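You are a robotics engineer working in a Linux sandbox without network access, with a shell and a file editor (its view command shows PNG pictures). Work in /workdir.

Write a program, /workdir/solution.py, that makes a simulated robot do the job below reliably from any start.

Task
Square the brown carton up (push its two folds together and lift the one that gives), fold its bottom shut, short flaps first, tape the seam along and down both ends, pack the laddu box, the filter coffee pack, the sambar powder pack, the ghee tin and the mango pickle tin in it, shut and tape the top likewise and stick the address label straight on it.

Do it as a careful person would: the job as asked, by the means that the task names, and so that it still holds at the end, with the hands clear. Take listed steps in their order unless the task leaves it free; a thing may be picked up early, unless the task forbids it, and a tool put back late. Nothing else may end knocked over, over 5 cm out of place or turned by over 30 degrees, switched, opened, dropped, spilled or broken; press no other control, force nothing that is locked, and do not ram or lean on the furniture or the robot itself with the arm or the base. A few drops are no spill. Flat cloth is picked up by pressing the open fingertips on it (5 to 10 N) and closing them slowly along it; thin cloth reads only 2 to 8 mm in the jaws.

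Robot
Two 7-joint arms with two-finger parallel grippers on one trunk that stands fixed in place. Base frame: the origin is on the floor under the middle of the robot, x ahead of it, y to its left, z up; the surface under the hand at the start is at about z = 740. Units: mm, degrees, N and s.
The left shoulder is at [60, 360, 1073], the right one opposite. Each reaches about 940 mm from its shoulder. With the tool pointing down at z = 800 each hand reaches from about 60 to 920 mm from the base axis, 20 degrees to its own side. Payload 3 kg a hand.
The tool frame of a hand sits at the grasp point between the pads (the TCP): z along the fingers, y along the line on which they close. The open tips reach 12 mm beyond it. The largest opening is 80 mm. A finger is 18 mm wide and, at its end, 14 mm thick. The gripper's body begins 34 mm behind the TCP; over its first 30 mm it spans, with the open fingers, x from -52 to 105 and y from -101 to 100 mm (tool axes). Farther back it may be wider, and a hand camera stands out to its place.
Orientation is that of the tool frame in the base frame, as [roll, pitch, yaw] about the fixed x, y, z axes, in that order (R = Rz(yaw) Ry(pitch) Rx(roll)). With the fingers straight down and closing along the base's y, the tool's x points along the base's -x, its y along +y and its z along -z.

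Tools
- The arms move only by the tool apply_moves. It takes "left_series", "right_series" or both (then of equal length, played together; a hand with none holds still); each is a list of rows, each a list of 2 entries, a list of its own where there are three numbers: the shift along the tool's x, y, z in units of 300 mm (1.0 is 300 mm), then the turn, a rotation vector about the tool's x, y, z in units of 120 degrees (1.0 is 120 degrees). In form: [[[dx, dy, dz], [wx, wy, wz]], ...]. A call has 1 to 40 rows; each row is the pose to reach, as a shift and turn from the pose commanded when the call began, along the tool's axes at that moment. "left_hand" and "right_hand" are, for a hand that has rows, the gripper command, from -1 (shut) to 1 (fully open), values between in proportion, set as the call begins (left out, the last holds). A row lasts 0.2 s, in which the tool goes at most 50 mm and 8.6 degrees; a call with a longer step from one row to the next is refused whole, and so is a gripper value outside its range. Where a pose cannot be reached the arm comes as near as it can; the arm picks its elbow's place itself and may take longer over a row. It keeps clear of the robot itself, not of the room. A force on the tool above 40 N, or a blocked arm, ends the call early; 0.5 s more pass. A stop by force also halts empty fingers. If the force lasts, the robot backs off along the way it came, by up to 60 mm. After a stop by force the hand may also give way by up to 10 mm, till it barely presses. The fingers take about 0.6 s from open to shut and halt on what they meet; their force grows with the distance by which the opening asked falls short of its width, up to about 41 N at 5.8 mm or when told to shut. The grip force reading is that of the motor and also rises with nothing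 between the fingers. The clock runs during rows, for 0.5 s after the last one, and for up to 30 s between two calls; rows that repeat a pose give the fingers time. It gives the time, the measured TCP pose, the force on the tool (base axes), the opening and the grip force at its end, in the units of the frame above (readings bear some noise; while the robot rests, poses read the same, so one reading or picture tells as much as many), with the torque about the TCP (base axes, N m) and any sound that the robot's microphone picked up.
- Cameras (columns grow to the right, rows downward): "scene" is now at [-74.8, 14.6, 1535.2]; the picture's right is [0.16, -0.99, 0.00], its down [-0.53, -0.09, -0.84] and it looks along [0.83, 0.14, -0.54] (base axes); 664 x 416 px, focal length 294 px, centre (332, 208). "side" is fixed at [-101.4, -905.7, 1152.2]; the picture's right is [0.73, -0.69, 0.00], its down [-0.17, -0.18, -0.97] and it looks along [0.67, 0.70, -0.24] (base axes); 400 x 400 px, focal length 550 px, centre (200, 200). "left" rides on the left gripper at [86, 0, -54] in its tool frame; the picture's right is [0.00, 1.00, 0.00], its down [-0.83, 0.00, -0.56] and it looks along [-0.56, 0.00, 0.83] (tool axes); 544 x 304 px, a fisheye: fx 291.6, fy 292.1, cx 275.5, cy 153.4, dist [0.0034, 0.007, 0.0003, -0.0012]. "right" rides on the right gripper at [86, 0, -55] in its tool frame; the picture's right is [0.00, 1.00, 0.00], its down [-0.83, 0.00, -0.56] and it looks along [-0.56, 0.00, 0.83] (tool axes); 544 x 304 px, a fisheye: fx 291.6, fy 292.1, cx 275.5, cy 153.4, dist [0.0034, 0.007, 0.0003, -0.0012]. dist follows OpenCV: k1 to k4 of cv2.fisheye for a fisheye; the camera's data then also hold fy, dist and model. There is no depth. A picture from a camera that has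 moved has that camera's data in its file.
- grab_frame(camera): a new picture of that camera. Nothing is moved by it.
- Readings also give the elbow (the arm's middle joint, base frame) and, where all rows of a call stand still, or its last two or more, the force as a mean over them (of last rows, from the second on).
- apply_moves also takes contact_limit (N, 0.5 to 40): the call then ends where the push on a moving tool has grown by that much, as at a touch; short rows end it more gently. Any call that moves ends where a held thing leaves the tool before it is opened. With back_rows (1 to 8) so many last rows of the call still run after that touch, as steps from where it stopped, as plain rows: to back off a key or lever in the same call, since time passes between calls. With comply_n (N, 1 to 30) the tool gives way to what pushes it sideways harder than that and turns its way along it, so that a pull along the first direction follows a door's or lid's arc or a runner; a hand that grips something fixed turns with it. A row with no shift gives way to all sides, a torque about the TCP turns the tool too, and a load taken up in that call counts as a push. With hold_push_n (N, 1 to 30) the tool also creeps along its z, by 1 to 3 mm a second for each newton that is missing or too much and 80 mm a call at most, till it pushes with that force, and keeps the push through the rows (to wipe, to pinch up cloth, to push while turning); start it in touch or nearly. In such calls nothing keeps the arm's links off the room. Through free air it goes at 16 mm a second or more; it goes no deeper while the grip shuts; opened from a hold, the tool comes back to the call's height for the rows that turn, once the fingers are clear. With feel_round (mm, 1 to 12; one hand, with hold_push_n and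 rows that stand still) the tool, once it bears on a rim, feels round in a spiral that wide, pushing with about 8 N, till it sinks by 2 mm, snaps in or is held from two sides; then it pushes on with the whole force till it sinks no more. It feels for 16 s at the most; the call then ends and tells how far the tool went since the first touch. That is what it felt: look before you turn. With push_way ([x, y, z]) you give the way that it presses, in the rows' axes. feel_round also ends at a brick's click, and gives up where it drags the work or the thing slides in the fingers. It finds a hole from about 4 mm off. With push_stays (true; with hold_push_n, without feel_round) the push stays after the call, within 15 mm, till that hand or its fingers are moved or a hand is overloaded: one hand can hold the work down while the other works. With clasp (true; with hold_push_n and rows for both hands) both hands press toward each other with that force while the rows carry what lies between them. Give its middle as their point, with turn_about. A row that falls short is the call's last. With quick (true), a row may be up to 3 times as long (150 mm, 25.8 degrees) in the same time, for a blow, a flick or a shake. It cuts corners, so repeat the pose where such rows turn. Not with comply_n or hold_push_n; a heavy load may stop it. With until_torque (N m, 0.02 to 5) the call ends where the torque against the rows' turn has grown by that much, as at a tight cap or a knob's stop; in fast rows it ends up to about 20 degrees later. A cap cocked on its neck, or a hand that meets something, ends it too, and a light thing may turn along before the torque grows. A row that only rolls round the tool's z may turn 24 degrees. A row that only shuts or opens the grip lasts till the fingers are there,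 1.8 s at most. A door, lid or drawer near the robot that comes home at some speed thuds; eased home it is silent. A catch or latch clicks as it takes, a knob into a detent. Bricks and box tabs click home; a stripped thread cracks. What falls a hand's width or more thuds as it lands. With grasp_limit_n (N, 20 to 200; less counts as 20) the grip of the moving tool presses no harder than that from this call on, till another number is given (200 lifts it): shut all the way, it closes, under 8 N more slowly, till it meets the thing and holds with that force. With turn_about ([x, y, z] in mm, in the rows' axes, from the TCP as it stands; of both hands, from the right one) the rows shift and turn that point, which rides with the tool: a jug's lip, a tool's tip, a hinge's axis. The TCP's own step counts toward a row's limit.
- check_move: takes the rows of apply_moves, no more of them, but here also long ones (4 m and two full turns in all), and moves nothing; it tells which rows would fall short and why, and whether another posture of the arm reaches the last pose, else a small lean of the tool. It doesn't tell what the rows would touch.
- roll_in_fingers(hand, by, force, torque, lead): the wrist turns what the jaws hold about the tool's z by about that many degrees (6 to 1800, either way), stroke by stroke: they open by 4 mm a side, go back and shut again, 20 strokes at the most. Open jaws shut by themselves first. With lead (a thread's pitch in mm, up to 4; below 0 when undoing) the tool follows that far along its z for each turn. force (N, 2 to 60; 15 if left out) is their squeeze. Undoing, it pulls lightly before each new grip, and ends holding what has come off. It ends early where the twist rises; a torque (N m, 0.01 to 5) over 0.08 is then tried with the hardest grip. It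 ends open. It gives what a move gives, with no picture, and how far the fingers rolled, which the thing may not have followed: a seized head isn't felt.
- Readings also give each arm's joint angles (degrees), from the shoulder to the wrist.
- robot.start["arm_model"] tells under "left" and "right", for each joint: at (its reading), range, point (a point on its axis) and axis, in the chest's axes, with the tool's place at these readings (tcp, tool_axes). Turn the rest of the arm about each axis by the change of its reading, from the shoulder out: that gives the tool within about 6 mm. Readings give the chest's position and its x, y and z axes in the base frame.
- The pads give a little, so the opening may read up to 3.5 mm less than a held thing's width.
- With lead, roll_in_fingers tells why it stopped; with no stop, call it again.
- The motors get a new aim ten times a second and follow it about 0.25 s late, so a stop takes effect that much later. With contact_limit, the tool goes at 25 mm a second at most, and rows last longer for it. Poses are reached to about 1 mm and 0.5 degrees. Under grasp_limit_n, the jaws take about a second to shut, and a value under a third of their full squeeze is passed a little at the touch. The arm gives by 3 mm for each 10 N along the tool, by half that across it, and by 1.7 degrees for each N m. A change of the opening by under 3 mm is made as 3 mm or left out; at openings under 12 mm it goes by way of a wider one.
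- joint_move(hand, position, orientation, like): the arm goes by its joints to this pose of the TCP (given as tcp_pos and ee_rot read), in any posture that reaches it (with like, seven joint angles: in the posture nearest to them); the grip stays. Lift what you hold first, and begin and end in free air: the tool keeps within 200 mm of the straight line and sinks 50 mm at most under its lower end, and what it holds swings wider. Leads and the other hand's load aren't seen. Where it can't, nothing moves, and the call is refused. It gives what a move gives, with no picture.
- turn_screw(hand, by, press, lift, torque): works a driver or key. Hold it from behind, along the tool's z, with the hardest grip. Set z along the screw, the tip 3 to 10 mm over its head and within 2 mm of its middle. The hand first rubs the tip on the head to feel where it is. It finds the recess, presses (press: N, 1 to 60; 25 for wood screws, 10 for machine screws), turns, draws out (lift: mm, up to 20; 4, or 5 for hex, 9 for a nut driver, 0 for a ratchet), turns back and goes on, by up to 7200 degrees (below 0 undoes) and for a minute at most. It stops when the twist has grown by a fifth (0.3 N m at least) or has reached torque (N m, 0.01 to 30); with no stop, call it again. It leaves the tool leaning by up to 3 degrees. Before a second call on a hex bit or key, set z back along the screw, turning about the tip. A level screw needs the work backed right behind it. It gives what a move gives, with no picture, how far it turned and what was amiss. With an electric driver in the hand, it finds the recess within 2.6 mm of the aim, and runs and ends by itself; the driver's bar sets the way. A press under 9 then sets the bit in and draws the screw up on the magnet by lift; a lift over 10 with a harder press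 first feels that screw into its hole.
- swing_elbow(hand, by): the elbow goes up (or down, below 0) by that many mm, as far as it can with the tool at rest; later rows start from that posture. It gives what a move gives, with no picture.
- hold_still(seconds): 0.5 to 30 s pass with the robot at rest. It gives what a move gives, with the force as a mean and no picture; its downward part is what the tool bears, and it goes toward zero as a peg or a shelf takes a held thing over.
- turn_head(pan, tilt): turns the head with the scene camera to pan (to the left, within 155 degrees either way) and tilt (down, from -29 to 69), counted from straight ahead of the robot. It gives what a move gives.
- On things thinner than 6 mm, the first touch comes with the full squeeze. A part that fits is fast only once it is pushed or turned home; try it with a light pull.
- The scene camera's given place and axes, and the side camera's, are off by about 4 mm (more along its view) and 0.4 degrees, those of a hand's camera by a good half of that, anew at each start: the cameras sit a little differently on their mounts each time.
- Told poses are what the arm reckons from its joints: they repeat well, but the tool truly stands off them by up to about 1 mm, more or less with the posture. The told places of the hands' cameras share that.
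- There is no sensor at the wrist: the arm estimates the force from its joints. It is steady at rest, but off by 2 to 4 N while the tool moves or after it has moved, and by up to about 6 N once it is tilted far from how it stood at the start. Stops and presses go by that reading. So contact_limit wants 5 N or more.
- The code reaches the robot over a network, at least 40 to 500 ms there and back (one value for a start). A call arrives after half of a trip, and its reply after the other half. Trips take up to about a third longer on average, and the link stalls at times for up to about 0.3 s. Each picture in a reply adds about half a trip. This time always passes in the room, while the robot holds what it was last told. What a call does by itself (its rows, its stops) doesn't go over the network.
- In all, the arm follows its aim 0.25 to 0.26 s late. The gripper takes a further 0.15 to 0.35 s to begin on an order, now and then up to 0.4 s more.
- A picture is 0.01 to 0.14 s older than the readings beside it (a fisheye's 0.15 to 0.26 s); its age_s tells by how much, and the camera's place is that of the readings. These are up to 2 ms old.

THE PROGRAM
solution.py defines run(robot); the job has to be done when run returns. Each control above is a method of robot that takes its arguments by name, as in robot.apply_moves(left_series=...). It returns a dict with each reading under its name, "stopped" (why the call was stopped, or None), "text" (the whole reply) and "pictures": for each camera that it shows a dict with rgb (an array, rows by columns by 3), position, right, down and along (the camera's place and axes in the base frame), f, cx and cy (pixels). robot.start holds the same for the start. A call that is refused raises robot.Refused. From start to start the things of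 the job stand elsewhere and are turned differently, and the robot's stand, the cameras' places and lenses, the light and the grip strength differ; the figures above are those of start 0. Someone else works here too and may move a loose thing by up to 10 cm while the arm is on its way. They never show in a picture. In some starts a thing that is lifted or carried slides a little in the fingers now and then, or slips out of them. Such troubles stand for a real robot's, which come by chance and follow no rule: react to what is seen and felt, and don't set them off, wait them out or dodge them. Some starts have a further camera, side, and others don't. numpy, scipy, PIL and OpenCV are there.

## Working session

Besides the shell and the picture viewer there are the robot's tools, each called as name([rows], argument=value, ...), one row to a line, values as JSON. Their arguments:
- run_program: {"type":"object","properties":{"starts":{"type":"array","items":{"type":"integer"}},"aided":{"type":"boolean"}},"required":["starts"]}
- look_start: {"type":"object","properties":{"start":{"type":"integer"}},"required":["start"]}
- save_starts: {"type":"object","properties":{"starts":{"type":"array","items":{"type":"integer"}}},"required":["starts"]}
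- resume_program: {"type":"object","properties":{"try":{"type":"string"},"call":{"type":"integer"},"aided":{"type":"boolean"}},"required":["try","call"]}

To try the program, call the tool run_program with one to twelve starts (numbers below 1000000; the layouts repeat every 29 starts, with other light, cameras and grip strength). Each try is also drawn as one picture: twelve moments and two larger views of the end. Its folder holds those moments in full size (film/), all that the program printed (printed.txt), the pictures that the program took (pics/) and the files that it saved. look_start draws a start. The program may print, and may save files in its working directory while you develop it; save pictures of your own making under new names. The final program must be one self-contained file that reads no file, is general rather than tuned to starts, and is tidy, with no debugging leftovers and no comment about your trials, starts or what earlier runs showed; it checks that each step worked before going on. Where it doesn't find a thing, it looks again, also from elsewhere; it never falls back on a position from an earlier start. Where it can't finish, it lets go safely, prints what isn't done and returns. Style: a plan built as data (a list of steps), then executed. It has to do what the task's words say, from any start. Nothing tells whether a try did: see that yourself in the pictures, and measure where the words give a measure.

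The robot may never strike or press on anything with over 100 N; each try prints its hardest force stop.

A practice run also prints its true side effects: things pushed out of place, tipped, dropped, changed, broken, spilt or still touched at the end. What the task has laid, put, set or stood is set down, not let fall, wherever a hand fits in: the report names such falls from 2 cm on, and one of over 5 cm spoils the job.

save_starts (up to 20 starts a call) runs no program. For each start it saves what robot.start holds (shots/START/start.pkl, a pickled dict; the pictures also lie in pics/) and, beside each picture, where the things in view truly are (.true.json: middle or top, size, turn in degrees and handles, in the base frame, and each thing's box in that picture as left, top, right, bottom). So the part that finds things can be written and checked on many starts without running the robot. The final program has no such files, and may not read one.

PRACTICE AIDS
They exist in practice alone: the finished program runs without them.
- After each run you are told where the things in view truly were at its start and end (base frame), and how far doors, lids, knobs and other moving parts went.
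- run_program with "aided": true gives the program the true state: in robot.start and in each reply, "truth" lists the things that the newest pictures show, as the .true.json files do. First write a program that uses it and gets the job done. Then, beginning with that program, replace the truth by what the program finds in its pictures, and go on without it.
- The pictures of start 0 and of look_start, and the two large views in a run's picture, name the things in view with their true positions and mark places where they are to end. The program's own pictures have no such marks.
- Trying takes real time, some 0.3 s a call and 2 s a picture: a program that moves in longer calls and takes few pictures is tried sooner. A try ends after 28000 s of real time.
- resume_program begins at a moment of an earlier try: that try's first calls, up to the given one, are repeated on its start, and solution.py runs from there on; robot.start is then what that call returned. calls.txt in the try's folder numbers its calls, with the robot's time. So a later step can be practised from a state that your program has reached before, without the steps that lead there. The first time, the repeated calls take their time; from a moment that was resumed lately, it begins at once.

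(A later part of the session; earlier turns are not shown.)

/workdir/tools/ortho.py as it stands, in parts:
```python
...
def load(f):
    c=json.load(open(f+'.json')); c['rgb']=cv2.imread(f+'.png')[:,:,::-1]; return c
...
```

```bash
cd /workdir; for f in e9 e11 e13 e14 e15 e16 e17 e18 e19; do echo "=== $f"; cat dev/$f.py; done; cat mk.sh lg.sh lq.sh show.sh; cat tools/k.py tools/hand.py tools/mont.py
```

```text
=== e9
def run(robot):
    b=Bot(robot)
    square(b); b.pic('side')
    c=(TC('left wall')+TC('right wall'))/2; c[2]=819; yaw=T('')['yaw']+90; off=V(-38,0,0)
    path(b,[cl(c+110*Z,30,45,-45,yaw,off),cl(c+60*Z,0,90,-30,yaw,off),cl(c,0,90,-25,yaw,off)],lg=30,rg=30,mm=25)
    path(b,[cl(c,0,90,5,yaw,off)],mm=4)
    c2=V(665,-120,900); y2=-14
    path(b,[cl(c+20*Z,0,90,5,yaw,off),cl(c2,0,90,5,0,off)],mm=15,deg=5)
    path(b,[cl(c2,0,r,5,y,off) for r,y in ((120,-5),(150,-10),(180,y2))],mm=15)
    c3=V(665,-120,740+125.5)
    path(b,[cl(c3+8*Z,0,180,5,y2,off)],mm=15)
    path(b,[cl(c3,0,180,5,y2,off)],mm=2)
    path(b,[cl(c3,0,180,-20,y2,off)],mm=5)
    path(b,[cl(c3+40*Z,0,180,-70,y2,off),cl(c3+200*Z,30,135,-80,y2,off)])
    b.pic('side'); b.pic('scene')
    c=(TC('left wall')+TC('right wall'))/2; yaw=T('')['yaw']+90; log(c,yaw)
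    K=Box(c,yaw,916.5); b.mem['K']=(c,yaw,916.5)
    shut_flaps(b,K); getgun(b,K)
    snap(b,'c',('side','scene','left'))
=== e11
def run(robot):
    b=Bot(robot); K=Box(V(666,-114,0),-13,916.5); b.showq=True
    b.move(left=(V(600,480,1150),DOWN),lg=0)
    b.move(right=[G(K,110,16,45),G(K,134,14,35),G(K,134,-8,25)],mm=10,deg=5)
    R=rot(V(.6,.8,0),-5)@rot(Z,-55)@DOWN
    B=lambda h,l=15: (K((V(0,l,14+h),R))[0],R)
    b.move(left=[(V(600,400,1280),R),(V(650,50,1260),R)]); log(b.last['right_elbow'],b.last['left_elbow'])
    b.move(left=[B(200),B(20)],mm=25); log(b.last['right_elbow'],b.last['left_elbow'])
    b.move(left=B(-8),mm=4)
    b.move(right=G(K,120,-8,25),mm=3)
    snap(b,'a',('side','scene'))
    b.move(right=G(K,120,-30,25),mm=4)
    b.move(right=G(K,120,-55,25),mm=4); log(b.last['right_elbow'],b.last['left_elbow'])
    b.move(right=G(K,135,-55,25),mm=4)
    b.move(left=[B(200),(V(650,50,1260),R),(V(600,480,1280),R)])
    for l,p in ((140,40),(150,55),(165,70),(180,85),(200,85),(220,85)): b.move(right=G(K,l,-55,p),mm=10)
    b.move(right=G(K,220,150,85)); b.move(right=G(K,-200,150,85))
    b.move(left=K(touch(W(1,30,0),0,V(0,230,-20),Z)))
    snap(b,'c',('side','scene','left'))
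=== e13
def putgun(b):
    u=rot(Z,10)@X; P=V(655,-530,769)+GU*u; R=frame(-Z,-u)@rot(Y,-10)
    b.move(right=[(V(680,-420,1080),rot(Z,-15)@rot(X,-50)@R),(P+200*Z,R),(P+25*Z,R)],deg=6)
    b.move(right=(P-3*Z,R),mm=4,contact_limit=8); b.grip(right=50); b.move(right=(P+200*Z,R))
def run(robot):
    b=Bot(robot); b.showq=True
    b.move(left=(V(650,250,1050),W(1,45,45)))
    putgun(b); b.pic('side'); b.pic('scene')
    c=(TC('left wall')+TC('right wall'))/2; yaw=T('')['yaw']+90; log(c,yaw); c[2]=856
    path(b,[cl(c+200*Z,40,10,-70,yaw),cl(c+80*Z,10,0,-40,yaw),cl(c,10,0,-25,yaw)],lg=40,rg=40,mm=25)
    snap(b,'a',('side','scene'))
    path(b,[cl(c,10,0,5,yaw)],mm=4)
    c2=V(c[0],c[1],930)
    path(b,[cl(c2,10,0,5,yaw)],mm=15)
    path(b,[cl(c2,10,r,5,yaw) for r in (45,90,135,180)],mm=15)
    snap(b,'b',('side','scene'))
    c3=V(c[0],c[1],804)
    path(b,[cl(c2,30,180,5,yaw),cl(c3+10*Z,30,180,5,yaw)],mm=15)
    path(b,[cl(c3,30,180,5,yaw)],mm=2)
    path(b,[cl(c3,30,180,-20,yaw)],mm=5)
    snap(b,'c',('side','scene'))
    path(b,[cl(c3+40*Z,30,180,-70,yaw),cl(c3+250*Z,50,135,-80,yaw)])
    snap(b,'d',('side','scene'))
=== e14
def run(robot):
    b=Bot(robot)
    c=V(665.5,-115,0); yaw=-13
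    path(b,[cl(c+930*Z,10,180,10,yaw)],mm=2)
    path(b,[cl(c+840*Z,10,180,10,yaw)],mm=10)
    for t in (15,20,25): path(b,[cl(c+840*Z,t,180,10,yaw)],deg=2); b.pic('side'); log(TC(''))
    for z in (815,809,803): path(b,[cl(c+z*Z,25,180,10,yaw)],mm=4)
    path(b,[cl(c+803*Z,25,180,-20,yaw)],mm=5)
    path(b,[cl(c+840*Z,25,180,-70,yaw),cl(c+1050*Z,50,135,-80,yaw)]); b.pic('side'); b.pic('scene')
=== e15
def run(robot):
    b=Bot(robot); b.showq=True
    K=Box(V(666,-114,0),-14,849)
    S=spread_short
    bpath(b,K,[up(S(0,60,15),80*Z),S(0,60,15)],lg=80,rg=80,mm=25)
    bpath(b,K,[S(a,58) for a in range(0,106,15)],mm=10); b.pic('side')
    bpath(b,K,[S(a,58) for a in (80,55,40)]+[up(S(40,58),130*Z)],mm=15); b.pic('side')
    S=spread_long
    L=up(S(0,60,8),80*Z)
    b.move(left=K((V(-60,150,160),L[0][1])),right=[K((V(60,-200,170),rot(Z,90)@DOWN)),K((V(70,-120,160),L[1][1]))],lg=0,rg=0)
    bpath(b,K,[L,S(0,60,8)],mm=20); snap(b,'a',('side','scene'))
    bpath(b,K,[S(a,58) for a in range(0,106,15)],mm=10); snap(b,'b',('side','scene'))
    bpath(b,K,[S(a,58) for a in (80,55,40)]+[up(S(40,58),130*Z)],mm=15)
    b.move(left=(V(600,200,1050),DOWN),right=[(V(750,-300,1050),rot(Z,90)@DOWN),(V(600,-400,1050),DOWN)])
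    snap(b,'c',('side','scene'))
=== e16
def run(robot):
    b=Bot(robot); b.showq=True
    K=Box(V(666,-110,0),-14,749)
    b.move(left=[(V(620,200,1000),rot(Z,-90)@DOWN),(V(620,200,1000),rot(Y,-20)@FAR)],lg=80)
    for name,size,x,l,z,lean,rho,lift in (('laddu box',(110,55,35),6,-43,0,20,20,10),('filter coffee pack',(90,50,36),6,38,0,20,-16,14),('sambar powder pack',(85,50,30),6,38,36,17,-12,2),('ghee tin',(54,54,40),-24,-43,35,5,8,2),('mango pickle tin',(54,54,40),34,-43,35,25,10,4)):
        t=TR[name]; p=np.array(t['centre']); p[2]=740+size[2]-3; yaw=t['yaw'] if 'tin' not in name else -14
        R=rot(Z,yaw)@rot(Y,-lean)@FAR
        b.move(left=[(V(p[0],p[1],950),R),(p+40*Z,R)],lg=min(80,size[1]+20)); b.move(left=(p,R),mm=12); b.grip(left=0,grasp_limit_n=20,hold=6)
        P=K(place(x,l,z,size,lean,rho,3,lift))
        b.move(left=[(p+200*Z,R),(V(P[0][0],P[0][1],980),P[1]),(P[0]+60*Z,P[1])],mm=25)
        b.move(left=P,mm=6,contact_limit=6)
        if name[0] in 'lm': snap(b,name[0],('side','left'))
        b.grip(left=size[1]+8); b.move(left=(V(P[0][0],P[0][1],980),P[1]),mm=20)
        b.pic('left'); log(name,(K.Q.T@(TR[name]['centre']-K.o)),TR[name]['yaw'],TR[name]['tilt'])
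    snap(b,'c',('side','left'))
    b.move(left=[(V(620,200,1000),rot(Z,-90)@DOWN),(V(600,200,1050),DOWN)]); b.pic('scene')
=== e17
def run(robot):
    b=Bot(robot); b.showq=True
    K=getK(b,843)
    S=lambda a,r,off=0: shorts(O,0,a,r,off)
    bpath(b,K,[up(S(-65,88,8),110*Z),S(-65,88,8)],lg=80,rg=80,mm=20)
    def S(a,r,off=0):
        x=42*np.clip((a-45)/45,0,1); L,R=shorts(O,0,a,r,off); return shift(L,-x*X),shift(R,x*X)
    bpath(b,K,[S(-60,72,12),S(-45,62,8),S(-20,58,3)]+[S(a,r) for a,r in ((0,58),(15,58),(30,58),(45,58),(60,56),(75,54),(90,52))],mm=8)
    bpath(b,K,[S(a,r) for a,r in ((100,50),(108,48))],mm=4); b.pic('side')
    def P(a,off=0):
        a=np.radians(a); n=V(0,np.cos(a),np.sin(a)); return K(touch(DOWN,47,V(-42,110,-4)+60*V(0,-np.sin(a),np.cos(a))+(4+off)*n,n))
    b.move(left=[K(shift(shorts(O,0,a,52)[0],-42*X)) for a in (90,70,50,35)]+[P(30,10)],right=[K(S(96,45)[1])],mm=10)
    HS=lambda h: K((V(-42,0,12+h),DOWN))
    b.move(left=[P(a) for a in (35,50,65,80)]+[HS(-1)],mm=8); snap(b,'h',('side',))
    E=lambda s,a,o=0: K(endpinch(O,-1,s,a,o,r=64,side=-1))
    b.move(right=[K(shift(S(96,45)[1],V(0,-20,25))),K(shift(S(96,45)[1],V(0,-90,90))),E(1,-50,70)],rg=70)
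    b.move(right=E(1,-50),mm=10); b.grip(right=0); snap(b,'a',('side',))
    b.move(right=[E(1,a) for a in range(-42,75,8)]+[E(1,74)],deg=6); b.pic('side')
    H=lambda h,x=0,l=50,t=60: K(touch(W(1,t,0),0,V(x,l,4+h),Z))
    b.move(left=[HS(70),H(80,40,130,60),H(50,77,92,30)],mm=20); b.move(left=H(10,77,92,30),mm=6)
    b.grip(right=10); b.move(right=E(1,72,50),mm=10)
    b.move(left=H(-3,77,92,30),right=[E(1,20,70),E(-1,-50,70)],rg=70)
    b.move(right=E(-1,-50),mm=10); b.grip(right=0); snap(b,'b',('side',))
    b.move(right=[E(-1,a) for a in range(-42,75,8)]+[E(-1,74)],deg=6)
    b.move(left=[H(60,77,92,30),H(65,10)],mm=15); b.move(left=H(13,10),mm=4)
    b.grip(right=10); b.move(right=E(-1,72,50),mm=10)
    b.move(left=[H(0,5),H(-13,0,48)],mm=3); snap(b,'c',('side',))
    getgun(b,K); K=getK(b,843)
    b.move(right=[G(K,-170,-45,85),G(K,-140,-45,85)],mm=15)
    b.move(right=G(K,-116,-45,85),mm=3)
    b.move(right=G(K,-118,0,85),mm=5)
    b.move(right=[G(K,-118,8,85),G(K,-112,12,85),G(K,-100,12,85)],mm=4,deg=3)
    b.move(right=[G(K,-60,12,85)],mm=6,deg=3)
    b.move(left=H(20),mm=5)
    b.move(left=[H(60,0,90),H(100,0,300),(V(600,480,1150),DOWN)],mm=20)
    b.move(right=[G(K,l,9,p) for l,p in ((-20,70),(20,55),(60,45),(85,45),(105,45))],mm=6,deg=3)
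    b.move(right=[G(K,112,10,45),G(K,124,6,35),G(K,124,-8,25)],mm=4,deg=3)
    b.move(right=G(K,120,-8,25),mm=3)
    b.move(right=G(K,120,-55,25),mm=4); snap(b,'d',('side',))
    b.move(right=[G(K,l,-55,p) for l,p in ((135,25),(140,40),(150,55),(165,70),(180,85),(200,85),(230,85))],mm=10)
    b.move(right=G(K,230,200,85)); b.move(right=G(K,-200,200,85))
    putgun(b)
    b.move(left=look_pose(K((V(0,300,150),DOWN))[0],K((V(0,60,-20),DOWN))[0],Z)); snap(b,'e',('left','side','scene'))
=== e18
def lab(b):
    t=TR['address label']; log('   label',K.Q.T@(np.array(t['centre'])-K.o),t['yaw'],t['tilt'],t['size'],t['foot_top_z'])
def LR(phi,yaw=0,s=-1): 
    z=rot(Y,phi)@X; return rot(Z,yaw)@frame(z,-Y*s)
K=Box(V(664.5,-132.5,0),-15,845)
def run(robot):
    b=Bot(robot); b.showq=True
    b.move(left=[(V(760,60,950),W(1,10,180)),(V(800,-110,860),W(1,-10,180,15))],lg=80)
    R=LR(55); w=40
    at=lambda u,h,w: (V(863+u,-310,815+h)-R@V(0,0,12)-(w/2)*(R[:,1] if R[2,1]<0 else -R[:,1]),R)
    b.move(right=[(V(720,-310,1000),LR(65)),shift(at(-15,-20,w),100*Z)],rg=w)
    b.move(right=at(-15,-20,w),mm=15); b.move(right=at(12,-20,w),mm=5); snap(b,'a',('left',))
    b.move(right=at(14,2,w),mm=4); snap(b,'b',('left',))
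    b.move(right=at(14,4,16),rg=16,mm=3); snap(b,'c',('left',))
    b.move(right=at(14,6,0),rg=0,mm=2,hold=3); snap(b,'d',('left',)); lab(b)
    P=b.cmd['right'][0]
    b.move(right=[(P+V(0,0,25),R),(P+V(-20,0,60),R),(P+V(-40,0,120),R)],mm=5); snap(b,'e',('left',))
    b.move(right=(P+V(-40,0,200),R),mm=20)
    b.move(left=(V(700,150,930),W(1,0,180)))
    L=lambda l,h,t: K((V(-25,l,h),LR(t,90)))
    b.move(right=L(-40,130,55),mm=20); snap(b,'f',('left','side','right')); lab(b)
=== e19
def lab(b):
    t=TR['address label']; log('   label',K.Q.T@(np.array(t['centre'])-K.o),t['yaw'],t['tilt'],t['foot_top_z'])
def LR(phi,yaw=0,s=-1): 
    z=rot(Y,phi)@X; return rot(Z,yaw)@frame(z,-Y*s)
K=Box(V(660.5,-131.5,0),-11,845)
def run(robot):
    b=Bot(robot)
    L=lambda l,h,t=55: K((V(-37,l,h),LR(t,90)))
    b.move(right=L(5,110),mm=10)
    for i,(l,h) in enumerate(((5,97),(-8,86),(-23,72),(-39,50),(-47,28))):
        b.move(right=L(l,h),mm=4); b.pic('left',f'a_{i}'); lab(b)
    b.pic('side','a_5')
    b.grip(right=10); b.pic('left','a_6'); lab(b)
    b.move(right=L(-70,34),mm=3); b.pic('left','a_7'); lab(b)
    b.move(right=L(-130,70),mm=10); b.pic('left','a_8'); lab(b)
#!/bin/bash
cd /workdir; cat dev/base.py $(for f in "$@"; do echo dev/$f.py; done) > solution.py; python3 -m py_compile solution.py
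#!/bin/bash
cd /workdir; R=$(ls -d runs/* | tail -1); cat ${RUN:-$R}/log.txt
#!/bin/bash
cd /workdir; ./lg.sh | sed 's/[a-z]bf=90 //g; s/ q\[[^]]*\]//g; s/ t90//; s/[lr]w=[89][0-9]//; s/ e\[-\?[0-2],-\?[0-2],-\?[0-2]\]\/[01]//g' | cut -c1-${W:-170}
#!/bin/bash
# show.sh name... : montage of the newest run's snapshots
cd /workdir; R=$(ls -d runs/* | tail -1); R=${RUN:-$R}; F=""; for n in "$@"; do F="$F $(ls $R/${n}_*.png $R/${n}.png 2>/dev/null)"; done
python3 tools/mont.py v/a.png ${COLS:-2} ${SC:-1} $F
exec(open('/workdir/tools/ortho.py').read())
import pickle
st=pickle.load(open('/workdir/shots/19/start.pkl','rb'))
ARM={h:Arm(st,h) for h in('left','right')}
def follow(h,poses,q=None,show=True):
    a=ARM[h]; q=a.at if q is None else q; cur=a.fk(q)[:2]; worst=0
    for P in poses:
        k=int(max(np.linalg.norm(P[0]-cur[0])/40,ang(P[1],cur[1])/10))+1; w=0
        for j in range(k):
            q,e=a.ik(lerp(cur,P,(j+1)/k),q,14); w=max(w,e)
        q,e=a.ik(P,q,30)
        cur=P; worst=max(worst,e)
        if show: print(h,ii(P[0]),'z',np.round(P[1][:,2],2).tolist(),'q',ii(q),f'e={e:.0f} way={w:.0f}')
    return q,worst
def allsol(h,P,n=30):
    a=ARM[h]; rng=np.random.default_rng(0); out=[]
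    for i in range(n):
        q,e=a.ik(P,rng.uniform(a.lim[:,0]*.6,a.lim[:,1]*.8),60)
        if e<2 and not any(np.abs(q-o).max()<15 for o in out): out.append(q)
    return [ii(q) for q in out]
exec(open('/workdir/tools/k.py').read())
def boxpts(lo,hi,step=5,R=np.eye(3),o=V(0,0,0)):
    g=[np.linspace(a,b,max(2,int((b-a)/step)+2)) for a,b in zip(lo,hi)]
    P=np.array(np.meshgrid(*g)).reshape(3,-1).T
    e=sum((np.isclose(P[:,i],lo[i])|np.isclose(P[:,i],hi[i])).astype(int) for i in range(3))
    return P[e>=1]@R.T+o
def handpts(w,side=1):
    parts={}
    b=boxpts((-1,-102,-100),(1,100,-34),5); b=np.vstack([b*V(20,1,1)*np.c_[1+(-34-b[:,2])/66*.55,np.ones((len(b),2))]]); parts['body']=b
    parts['cable']=boxpts((-8,-100,-122),(8,-40,-100))*V(1,side,1)
    parts['box']=boxpts((-52,-19,-75),(-28,19,-34))
    parts['cam']=boxpts((-13.5,-13.5,-13.5),(13.5,13.5,13.5),4,CAM_R,V(86,0,-54))
    parts['stalk']=np.array([V(86,0,-54)*(1-t)+V(25,0,-85)*t for t in np.linspace(0,1,12)])
    a=np.radians(np.arange(0,360,10)); parts['wrist']=np.vstack([np.c_[46*np.cos(a),46*np.sin(a),np.full(len(a),z)] for z in range(-103,-260,-8)])
    parts['lump']=boxpts((-28,40,-150),(28,88,-105))*V(1,side,1)
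    f=np.vstack([boxpts((-9,w/2,-9),(9,w/2+14,12),4),boxpts((-11,w/2+8,-34),(11,w/2+26,-9),4)]); parts['finger']=np.vstack([f,f*V(1,-1,1)])
    return parts
def sdf(P,o,R,h):
    q=np.abs((P-o)@R)-h; return np.linalg.norm(np.maximum(q,0),axis=1)+np.minimum(q.max(1),0)
def carton(near,far,sh=0):
    I=np.eye(3); B={'floor':(V(0,0,-5),I,V(80,115,5))}
    for s,a,n in ((-1,near,'near'),(1,far,'far')):
        B[n+' wall']=(V(s*77,0,47.5),I,V(2,112,47.5)); Q=rot(Y,s*a+1e-9); B[n+' flap']=(V(s*77,0,95)+Q@V(0,0,37.5),Q,V(2,110,37.5))
    for s,n in ((-1,'right'),(1,'left')):
        B[n+' wall']=(V(0,s*112,45.5),I,V(77,2,45.5)); Q=rot(X,-s*sh+1e-9); B[n+' flap']=(V(0,s*112,91)+Q@V(0,0,37.5),Q,V(73,2,37.5))
    return B
def clear(P,w,B,n=3):
    out=[]
    for k,pts in handpts(w).items():
        W_=pts@P[1].T+P[0]
        for m,bx in B.items(): out.append((round(float(sdf(W_,*bx).min()),1),k,m))
    return sorted(out)[:n]
import sys,cv2,numpy as np
def mont(files,out,cols=2,scale=1.0,labels=None):
    ims=[cv2.imread(f) if isinstance(f,str) else f for f in files]
    ims=[cv2.resize(i,None,fx=scale,fy=scale,interpolation=cv2.INTER_CUBIC if scale>1 else cv2.INTER_AREA) for i in ims]
    h=max(i.shape[0] for i in ims);w=max(i.shape[1] for i in ims)
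    rows=(len(ims)+cols-1)//cols
    M=np.zeros((rows*h,cols*w,3),np.uint8)
    for k,i in enumerate(ims):
        M[k//cols*h:k//cols*h+i.shape[0],k%cols*w:k%cols*w+i.shape[1]]=i
        t=labels[k] if labels else (files[k].split('/')[-1][:-4] if isinstance(files[k],str) else str(k))
        cv2.putText(M,t,(k%cols*w+3,k//cols*h+14),0,0.45,(0,255,255),1)
    cv2.imwrite(out,M)
if __name__=='__main__':
    mont(sys.argv[4:],sys.argv[1],int(sys.argv[2]),float(sys.argv[3]))
```

View /workdir/start0/pics/000_scene.png

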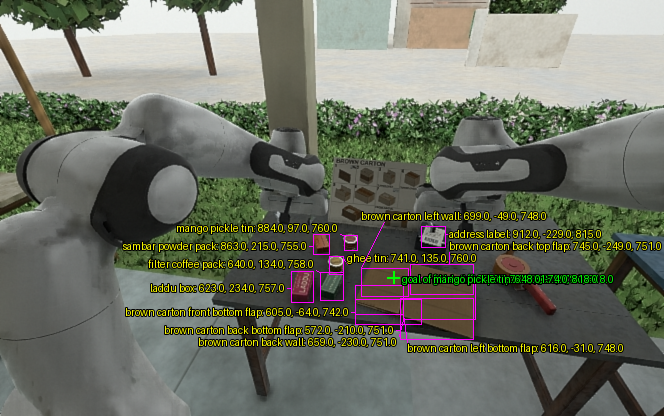

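```bash
cd /workdir; python3 tools/mont.py v/a.png 2 1 shots/13/pics/*left.png shots/13/pics/*right.png shots/3/pics/*left.png shots/3/pics/*right.png; ls shots/13/pics; cat tools/ortho.py | head -30; ls -la --time-style=full-iso runs | tail -12; head -5 runs/043*/calls.txt; tail -2 runs/043*/calls.txt; python3 - <<'E'
import json
d=json.load(open('/workdir/shots/13/pics/000_scene.true.json'))
for t in (d if isinstance(d,list) else d['things']): print({k:v for k,v in t.items() if k!='box'})
E
```

```text
000_left.json
000_left.png
000_left.true.json
000_right.json
000_right.png
000_right.true.json
000_scene.json
000_scene.png
000_scene.true.json
000_side.json
000_side.png
000_side.true.json
import os; os.chdir('/workdir/v'); exec(open('/workdir/dev/base.py').read()); os.chdir('/workdir')
import sys; sys.path.insert(0,'/workdir/tools')
from mont import mont
def load(f):
    c=json.load(open(f+'.json')); c['rgb']=cv2.imread(f+'.png')[:,:,::-1]; return c
def ortho(c,o,u,v,ru,rv,s=3,grid=20):
    a=np.arange(ru[0],ru[1],1/s); b=np.arange(rv[1],rv[0],-1/s); A,B=np.meshgrid(a,b)
    uv=project(c,o+A.reshape(-1,1)*u+B.reshape(-1,1)*v).astype(np.float32).reshape(*A.shape,2)
    im=cv2.remap(np.ascontiguousarray(c['rgb'][:,:,::-1]),uv[...,0],uv[...,1],cv2.INTER_CUBIC)
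    im=np.clip(255*(im/255.)**.7,0,255).astype(np.uint8)
    if grid:
        ov=im.copy()
        for x in range(int(np.ceil(ru[0]/grid))*grid,int(ru[1]),grid): p=int((x-ru[0])*s); cv2.line(ov,(p,0),(p,9999),(255,255,0),1); cv2.putText(im,str(x),(p+1,im.shape[0]-4),0,.35,(0,255,255),1)
        for y in range(int(np.ceil(rv[0]/grid))*grid,int(rv[1]),grid): p=int((rv[1]-y)*s); cv2.line(ov,(0,p),(9999,p),(255,255,0),1); cv2.putText(im,str(y),(1,p-2),0,.35,(0,255,255),1)
        im=cv2.addWeighted(im,.8,ov,.2,0)
    return im
drwxr-xr-x  4 agent agent 4096 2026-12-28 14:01:45.809191173 +0000 035_start19
drwxr-xr-x  4 agent agent 4096 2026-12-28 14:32:17.641268436 +0000 036_start19
drwxr-xr-x  4 agent agent 4096 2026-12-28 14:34:40.709274471 +0000 037_start19
drwxr-xr-x  4 agent agent 4096 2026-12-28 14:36:09.701278224 +0000 038_start19
drwxr-xr-x  4 agent agent 4096 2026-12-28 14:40:07.589288258 +0000 039_start19
drwxr-xr-x  4 agent agent 4096 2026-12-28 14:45:04.513300782 +0000 040_start19
drwxr-xr-x  4 agent agent 4096 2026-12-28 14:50:02.941313369 +0000 041_start19
drwxr-xr-x  4 agent agent 4096 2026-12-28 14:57:12.269331477 +0000 042_start19
drwxr-xr-x  4 agent agent 4096 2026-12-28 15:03:39.781347822 +0000 043_start19
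drwxr-xr-x  4 agent agent 4096 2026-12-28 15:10:36.061365380 +0000 044_start19
drwxr-xr-x  4 agent agent 4096 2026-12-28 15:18:47.061386090 +0000 045_start19
drwxr-xr-x  4 agent agent 4096 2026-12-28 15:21:25.585392776 +0000 046_start19
1 3.0 s apply_moves
2 3.1 s grab_frame
3 4.4 s apply_moves
4 5.6 s apply_moves
5 7.5 s apply_moves
250 572.2 s grab_frame
251 572.3 s grab_frame
{'name': 'brown carton', 'centre': [650.0, -264.0, 742.0], 'size': [220.0, 101.0, 4.0], 'yaw': -65.0, 'tilt': 0, 'foot_top_z': [740.0, 743.0]}
{'name': 'laddu box', 'centre': [649.0, 26.0, 757.0], 'size': [110.0, 55.0, 35.0], 'yaw': 18.0, 'tilt': 0, 'foot_top_z': [740.0, 775.0]}
{'name': 'brown carton inside', 'top': [610.0, -284.0, 818.0], 'size': [208.0, 138.0], 'yaw': -65.0}
{'name': 'filter coffee pack', 'centre': [606.0, -88.0, 758.0], 'size': [90.0, 50.0, 36.0], 'yaw': -13.0, 'tilt': 0, 'foot_top_z': [740.0, 776.0]}
{'name': 'sambar powder pack', 'centre': [790.0, 79.0, 755.0], 'size': [85.0, 50.0, 30.0], 'yaw': -3.0, 'tilt': 0, 'foot_top_z': [740.0, 770.0]}
{'name': 'ghee tin', 'centre': [768.0, -72.0, 760.0], 'size': [54.0, 54.0, 40.0], 'yaw': -116.0, 'tilt': 0, 'foot_top_z': [740.0, 780.0]}
{'name': 'mango pickle tin', 'centre': [887.0, -29.0, 760.0], 'size': [54.0, 54.0, 40.0], 'yaw': -111.0, 'tilt': 0, 'foot_top_z': [740.0, 780.0]}
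{'name': 'address label', 'centre': [914.0, -451.0, 815.0], 'size': [76.0, 114.0, 0.0], 'yaw': -103.0, 'tilt': 0, 'foot_top_z': [814.0, 816.0]}
{'name': 'brown carton left bottom flap', 'centre': [558.0, -269.0, 748.0], 'handles': [[541.0, -304.0, 749.0]], 'moves': 'turns', 'axis': [0.43, -0.9, 0.03], 'pivot': [593.0, -253.0, 748.0], 'now': 0.0, 'shut_open': [90.0, 0.0]}
{'name': 'brown carton front bottom flap', 'centre': [570.0, -303.0, 742.0], 'handles': [[527.0, -283.0, 742.0]], 'moves': 'turns', 'axis': [-0.43, 0.9, 0.0], 'pivot': [604.0, -286.0, 742.0], 'now': 0.0, 'shut_open': [90.0, 0.0]}
{'name': 'brown carton left wall', 'centre': [635.0, -233.0, 748.0], 'moves': 'turns', 'axis': [-0.9, -0.43, 0.0], 'pivot': [667.0, -300.0, 749.0], 'now': 2.0, 'shut_open': [90.0, 0.0]}
{'name': 'brown carton back bottom flap', 'centre': [634.0, -438.0, 751.0], 'handles': [[622.0, -483.0, 751.0]], 'moves': 'turns', 'axis': [0.43, -0.9, 0.0], 'pivot': [668.0, -422.0, 751.0], 'now': 0.0, 'shut_open': [90.0, 0.0]}
{'name': 'brown carton right bottom flap', 'centre': [653.0, -468.0, 744.0], 'handles': [[615.0, -459.0, 744.0]], 'moves': 'turns', 'axis': [-0.43, 0.9, -0.03], 'pivot': [687.0, -452.0, 744.0], 'now': -0.0, 'shut_open': [90.0, 0.0]}
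{'name': 'brown carton left top flap', 'centre': [711.0, -196.0, 748.0], 'handles': [[738.0, -183.0, 748.0]], 'moves': 'turns', 'axis': [-0.43, 0.9, -0.03], 'pivot': [677.0, -213.0, 748.0], 'now': 0.0, 'shut_open': [90.0, 0.0]}
{'name': 'brown carton back wall', 'centre': [714.0, -400.0, 751.0], 'moves': 'turns', 'axis': [-0.9, -0.43, 0.0], 'pivot': [761.0, -499.0, 749.0], 'now': 178.0, 'shut_open': [90.0, 0.0]}
{'name': 'brown carton front top flap', 'centre': [730.0, -226.0, 742.0], 'handles': [[757.0, -213.0, 742.0]], 'moves': 'turns', 'axis': [0.43, -0.9, 0.0], 'pivot': [696.0, -243.0, 742.0], 'now': 0.0, 'shut_open': [90.0, 0.0]}
```

View /workdir/v/a.png

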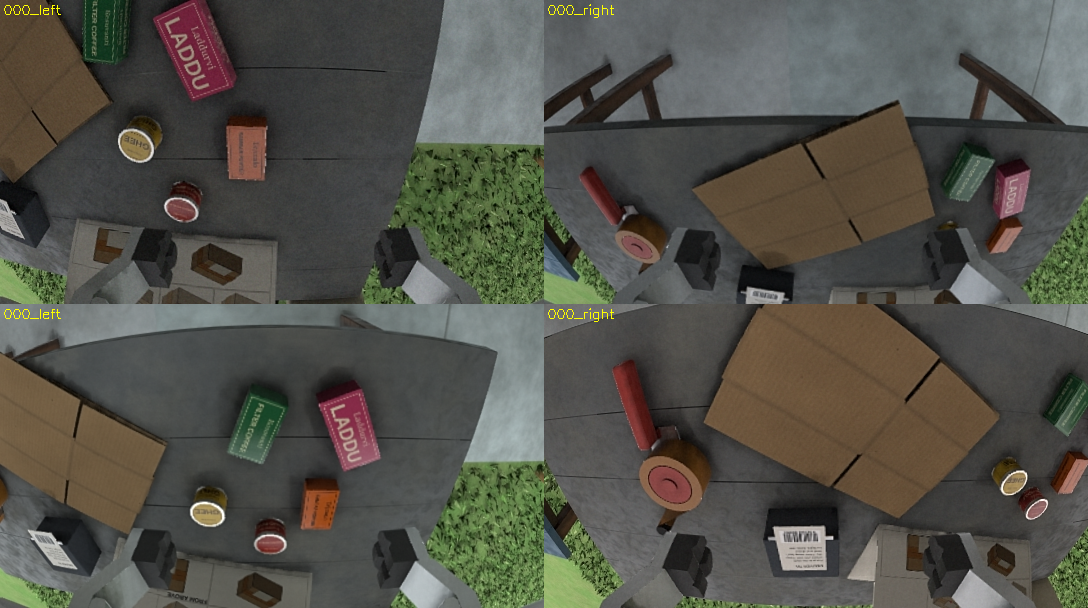

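```bash
cd /workdir; ls runs/043*/pics | tail -30 | tr '\n' ' '; ls runs/043*/ | tr '\n' ' '; grep -n "" runs/043*/log.txt | sed 's/ q\[[^]]*\]//g; s/|.*//' | tail -32 | cut -c1-150
```

```text
239_scene.json 239_scene.png 240_side.json 240_side.png 244_side.json 244_side.png 247_side.json 247_side.png 252_side.json 252_side.png 254_side.json 254_side.png 263_side.json 263_side.png 271_side.json 271_side.png 275_right.json 275_right.png 278_scene.json 278_scene.png 279_side.json 279_side.png 293_side.json 293_side.png 303_left.json 303_left.png 304_side.json 304_side.png 305_scene.json 305_scene.png a_side.json a_side.png b_side.json b_side.png c_side.json c_side.png calls.txt d_side.json d_side.png e_left.json e_left.png e_scene.json e_scene.png e_side.json e_side.png film film.png h_side.json h_side.png log.txt pics printed.txt solution.py states.pkl 32:#125  R[712,-518,969] F[0,-1,-3] 
33:#126  R[610,-310,1058] F[-1,-1,-6] 
34:K [ 665.6 -131.1  792. ] -15.0
35:#129  R[625,-281,977] e[0,2,0]/0 F[-2,-1,-7] 
36:#130  R[631,-261,976] e[0,-1,-1]/2 F[-2,-8,-5] 
37:    ['heard: rip']
38:#131  R[631,-262,1022] e[0,0,-1]/2 F[-2,-5,-4] 
39:    ['heard: rip']
40:#132  R[635,-242,1034] e[0,2,0]/0 F[-2,-1,-3] 
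41:    ['heard: rip']
42:#133  R[646,-204,1034] 
43:    ['heard: rip']
44:#134  L[679,-80,882] 
45:#135  L[602,482,1149] e[2,2,-1]/0 F[-2,3,1] 
46:#136  R[706,16,1004] e[1,2,1]/1 F[-1,-2,3] 
47:    ['heard: rip, rip, rip, rip, rip, rip']
48:#137  R[721,70,1002] e[2,1,1]/1 
49:    ['heard: rip, rip']
50:#138  R[737,132,939] F[-1,0,-6] 
51:#139  R[736,129,940] e[1,2,0]/0 F[-2,1,-6] 
52:#140  R[736,128,892] e[1,2,-1]/0 F[-1,0,-6] 
53:#141 snap d
54:#142  R[722,76,966] e[1,1,-1]/0 F[-2,0,-5] 
55:    ['heard: snap']
56:#143  R[721,76,1222] F[0,-1,-7] 
57:#144  R[609,-338,1223] e[0,3,0]/0 F[-2,0,-5] 
58:#145  R[713,-518,794] e[0,2,0]/1 F[-1,-2,-5] 
59:#146  R[713,-518,770] e[1,2,4]/0 F[-4,0,2] 
60:#147  R[712,-518,770] w50.1 
61:#148  R[712,-520,969] 
62:#149  L[732,108,906] e[2,1,0]/0 
63:#152 snap e
```

```bash
cd /workdir; python3 tools/mont.py v/a.png 2 1.3 runs/043*/pics/275_right.png runs/043*/e_left.png; python3 - <<'E'
import json
for n in (0,3,13,19,22):
  for cam in ('scene','right'):
    d=json.load(open(f'/workdir/shots/{n}/pics/000_{cam}.true.json'))
    for t in (d if isinstance(d,list) else d['things']):
        if not t['name'].startswith(('brown','laddu','filter','sambar','ghee','mango','address')): print(n,cam,t)
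E
```

```text
19 scene {'name': 'red tape gun', 'centre': [744.0, -496.0, 769.0], 'size': [307.0, 125.0, 58.0], 'yaw': 10.0, 'tilt': 0, 'foot_top_z': [740.0, 798.0], 'handles': [[655.0, -530.0, 769.0]], 'box': [456, 184, 511, 250]}
19 right {'name': 'red tape gun', 'centre': [744.0, -496.0, 769.0], 'size': [307.0, 125.0, 58.0], 'yaw': 10.0, 'tilt': 0, 'foot_top_z': [740.0, 798.0], 'handles': [[655.0, -530.0, 769.0]], 'box': [69, 40, 184, 227]}
```

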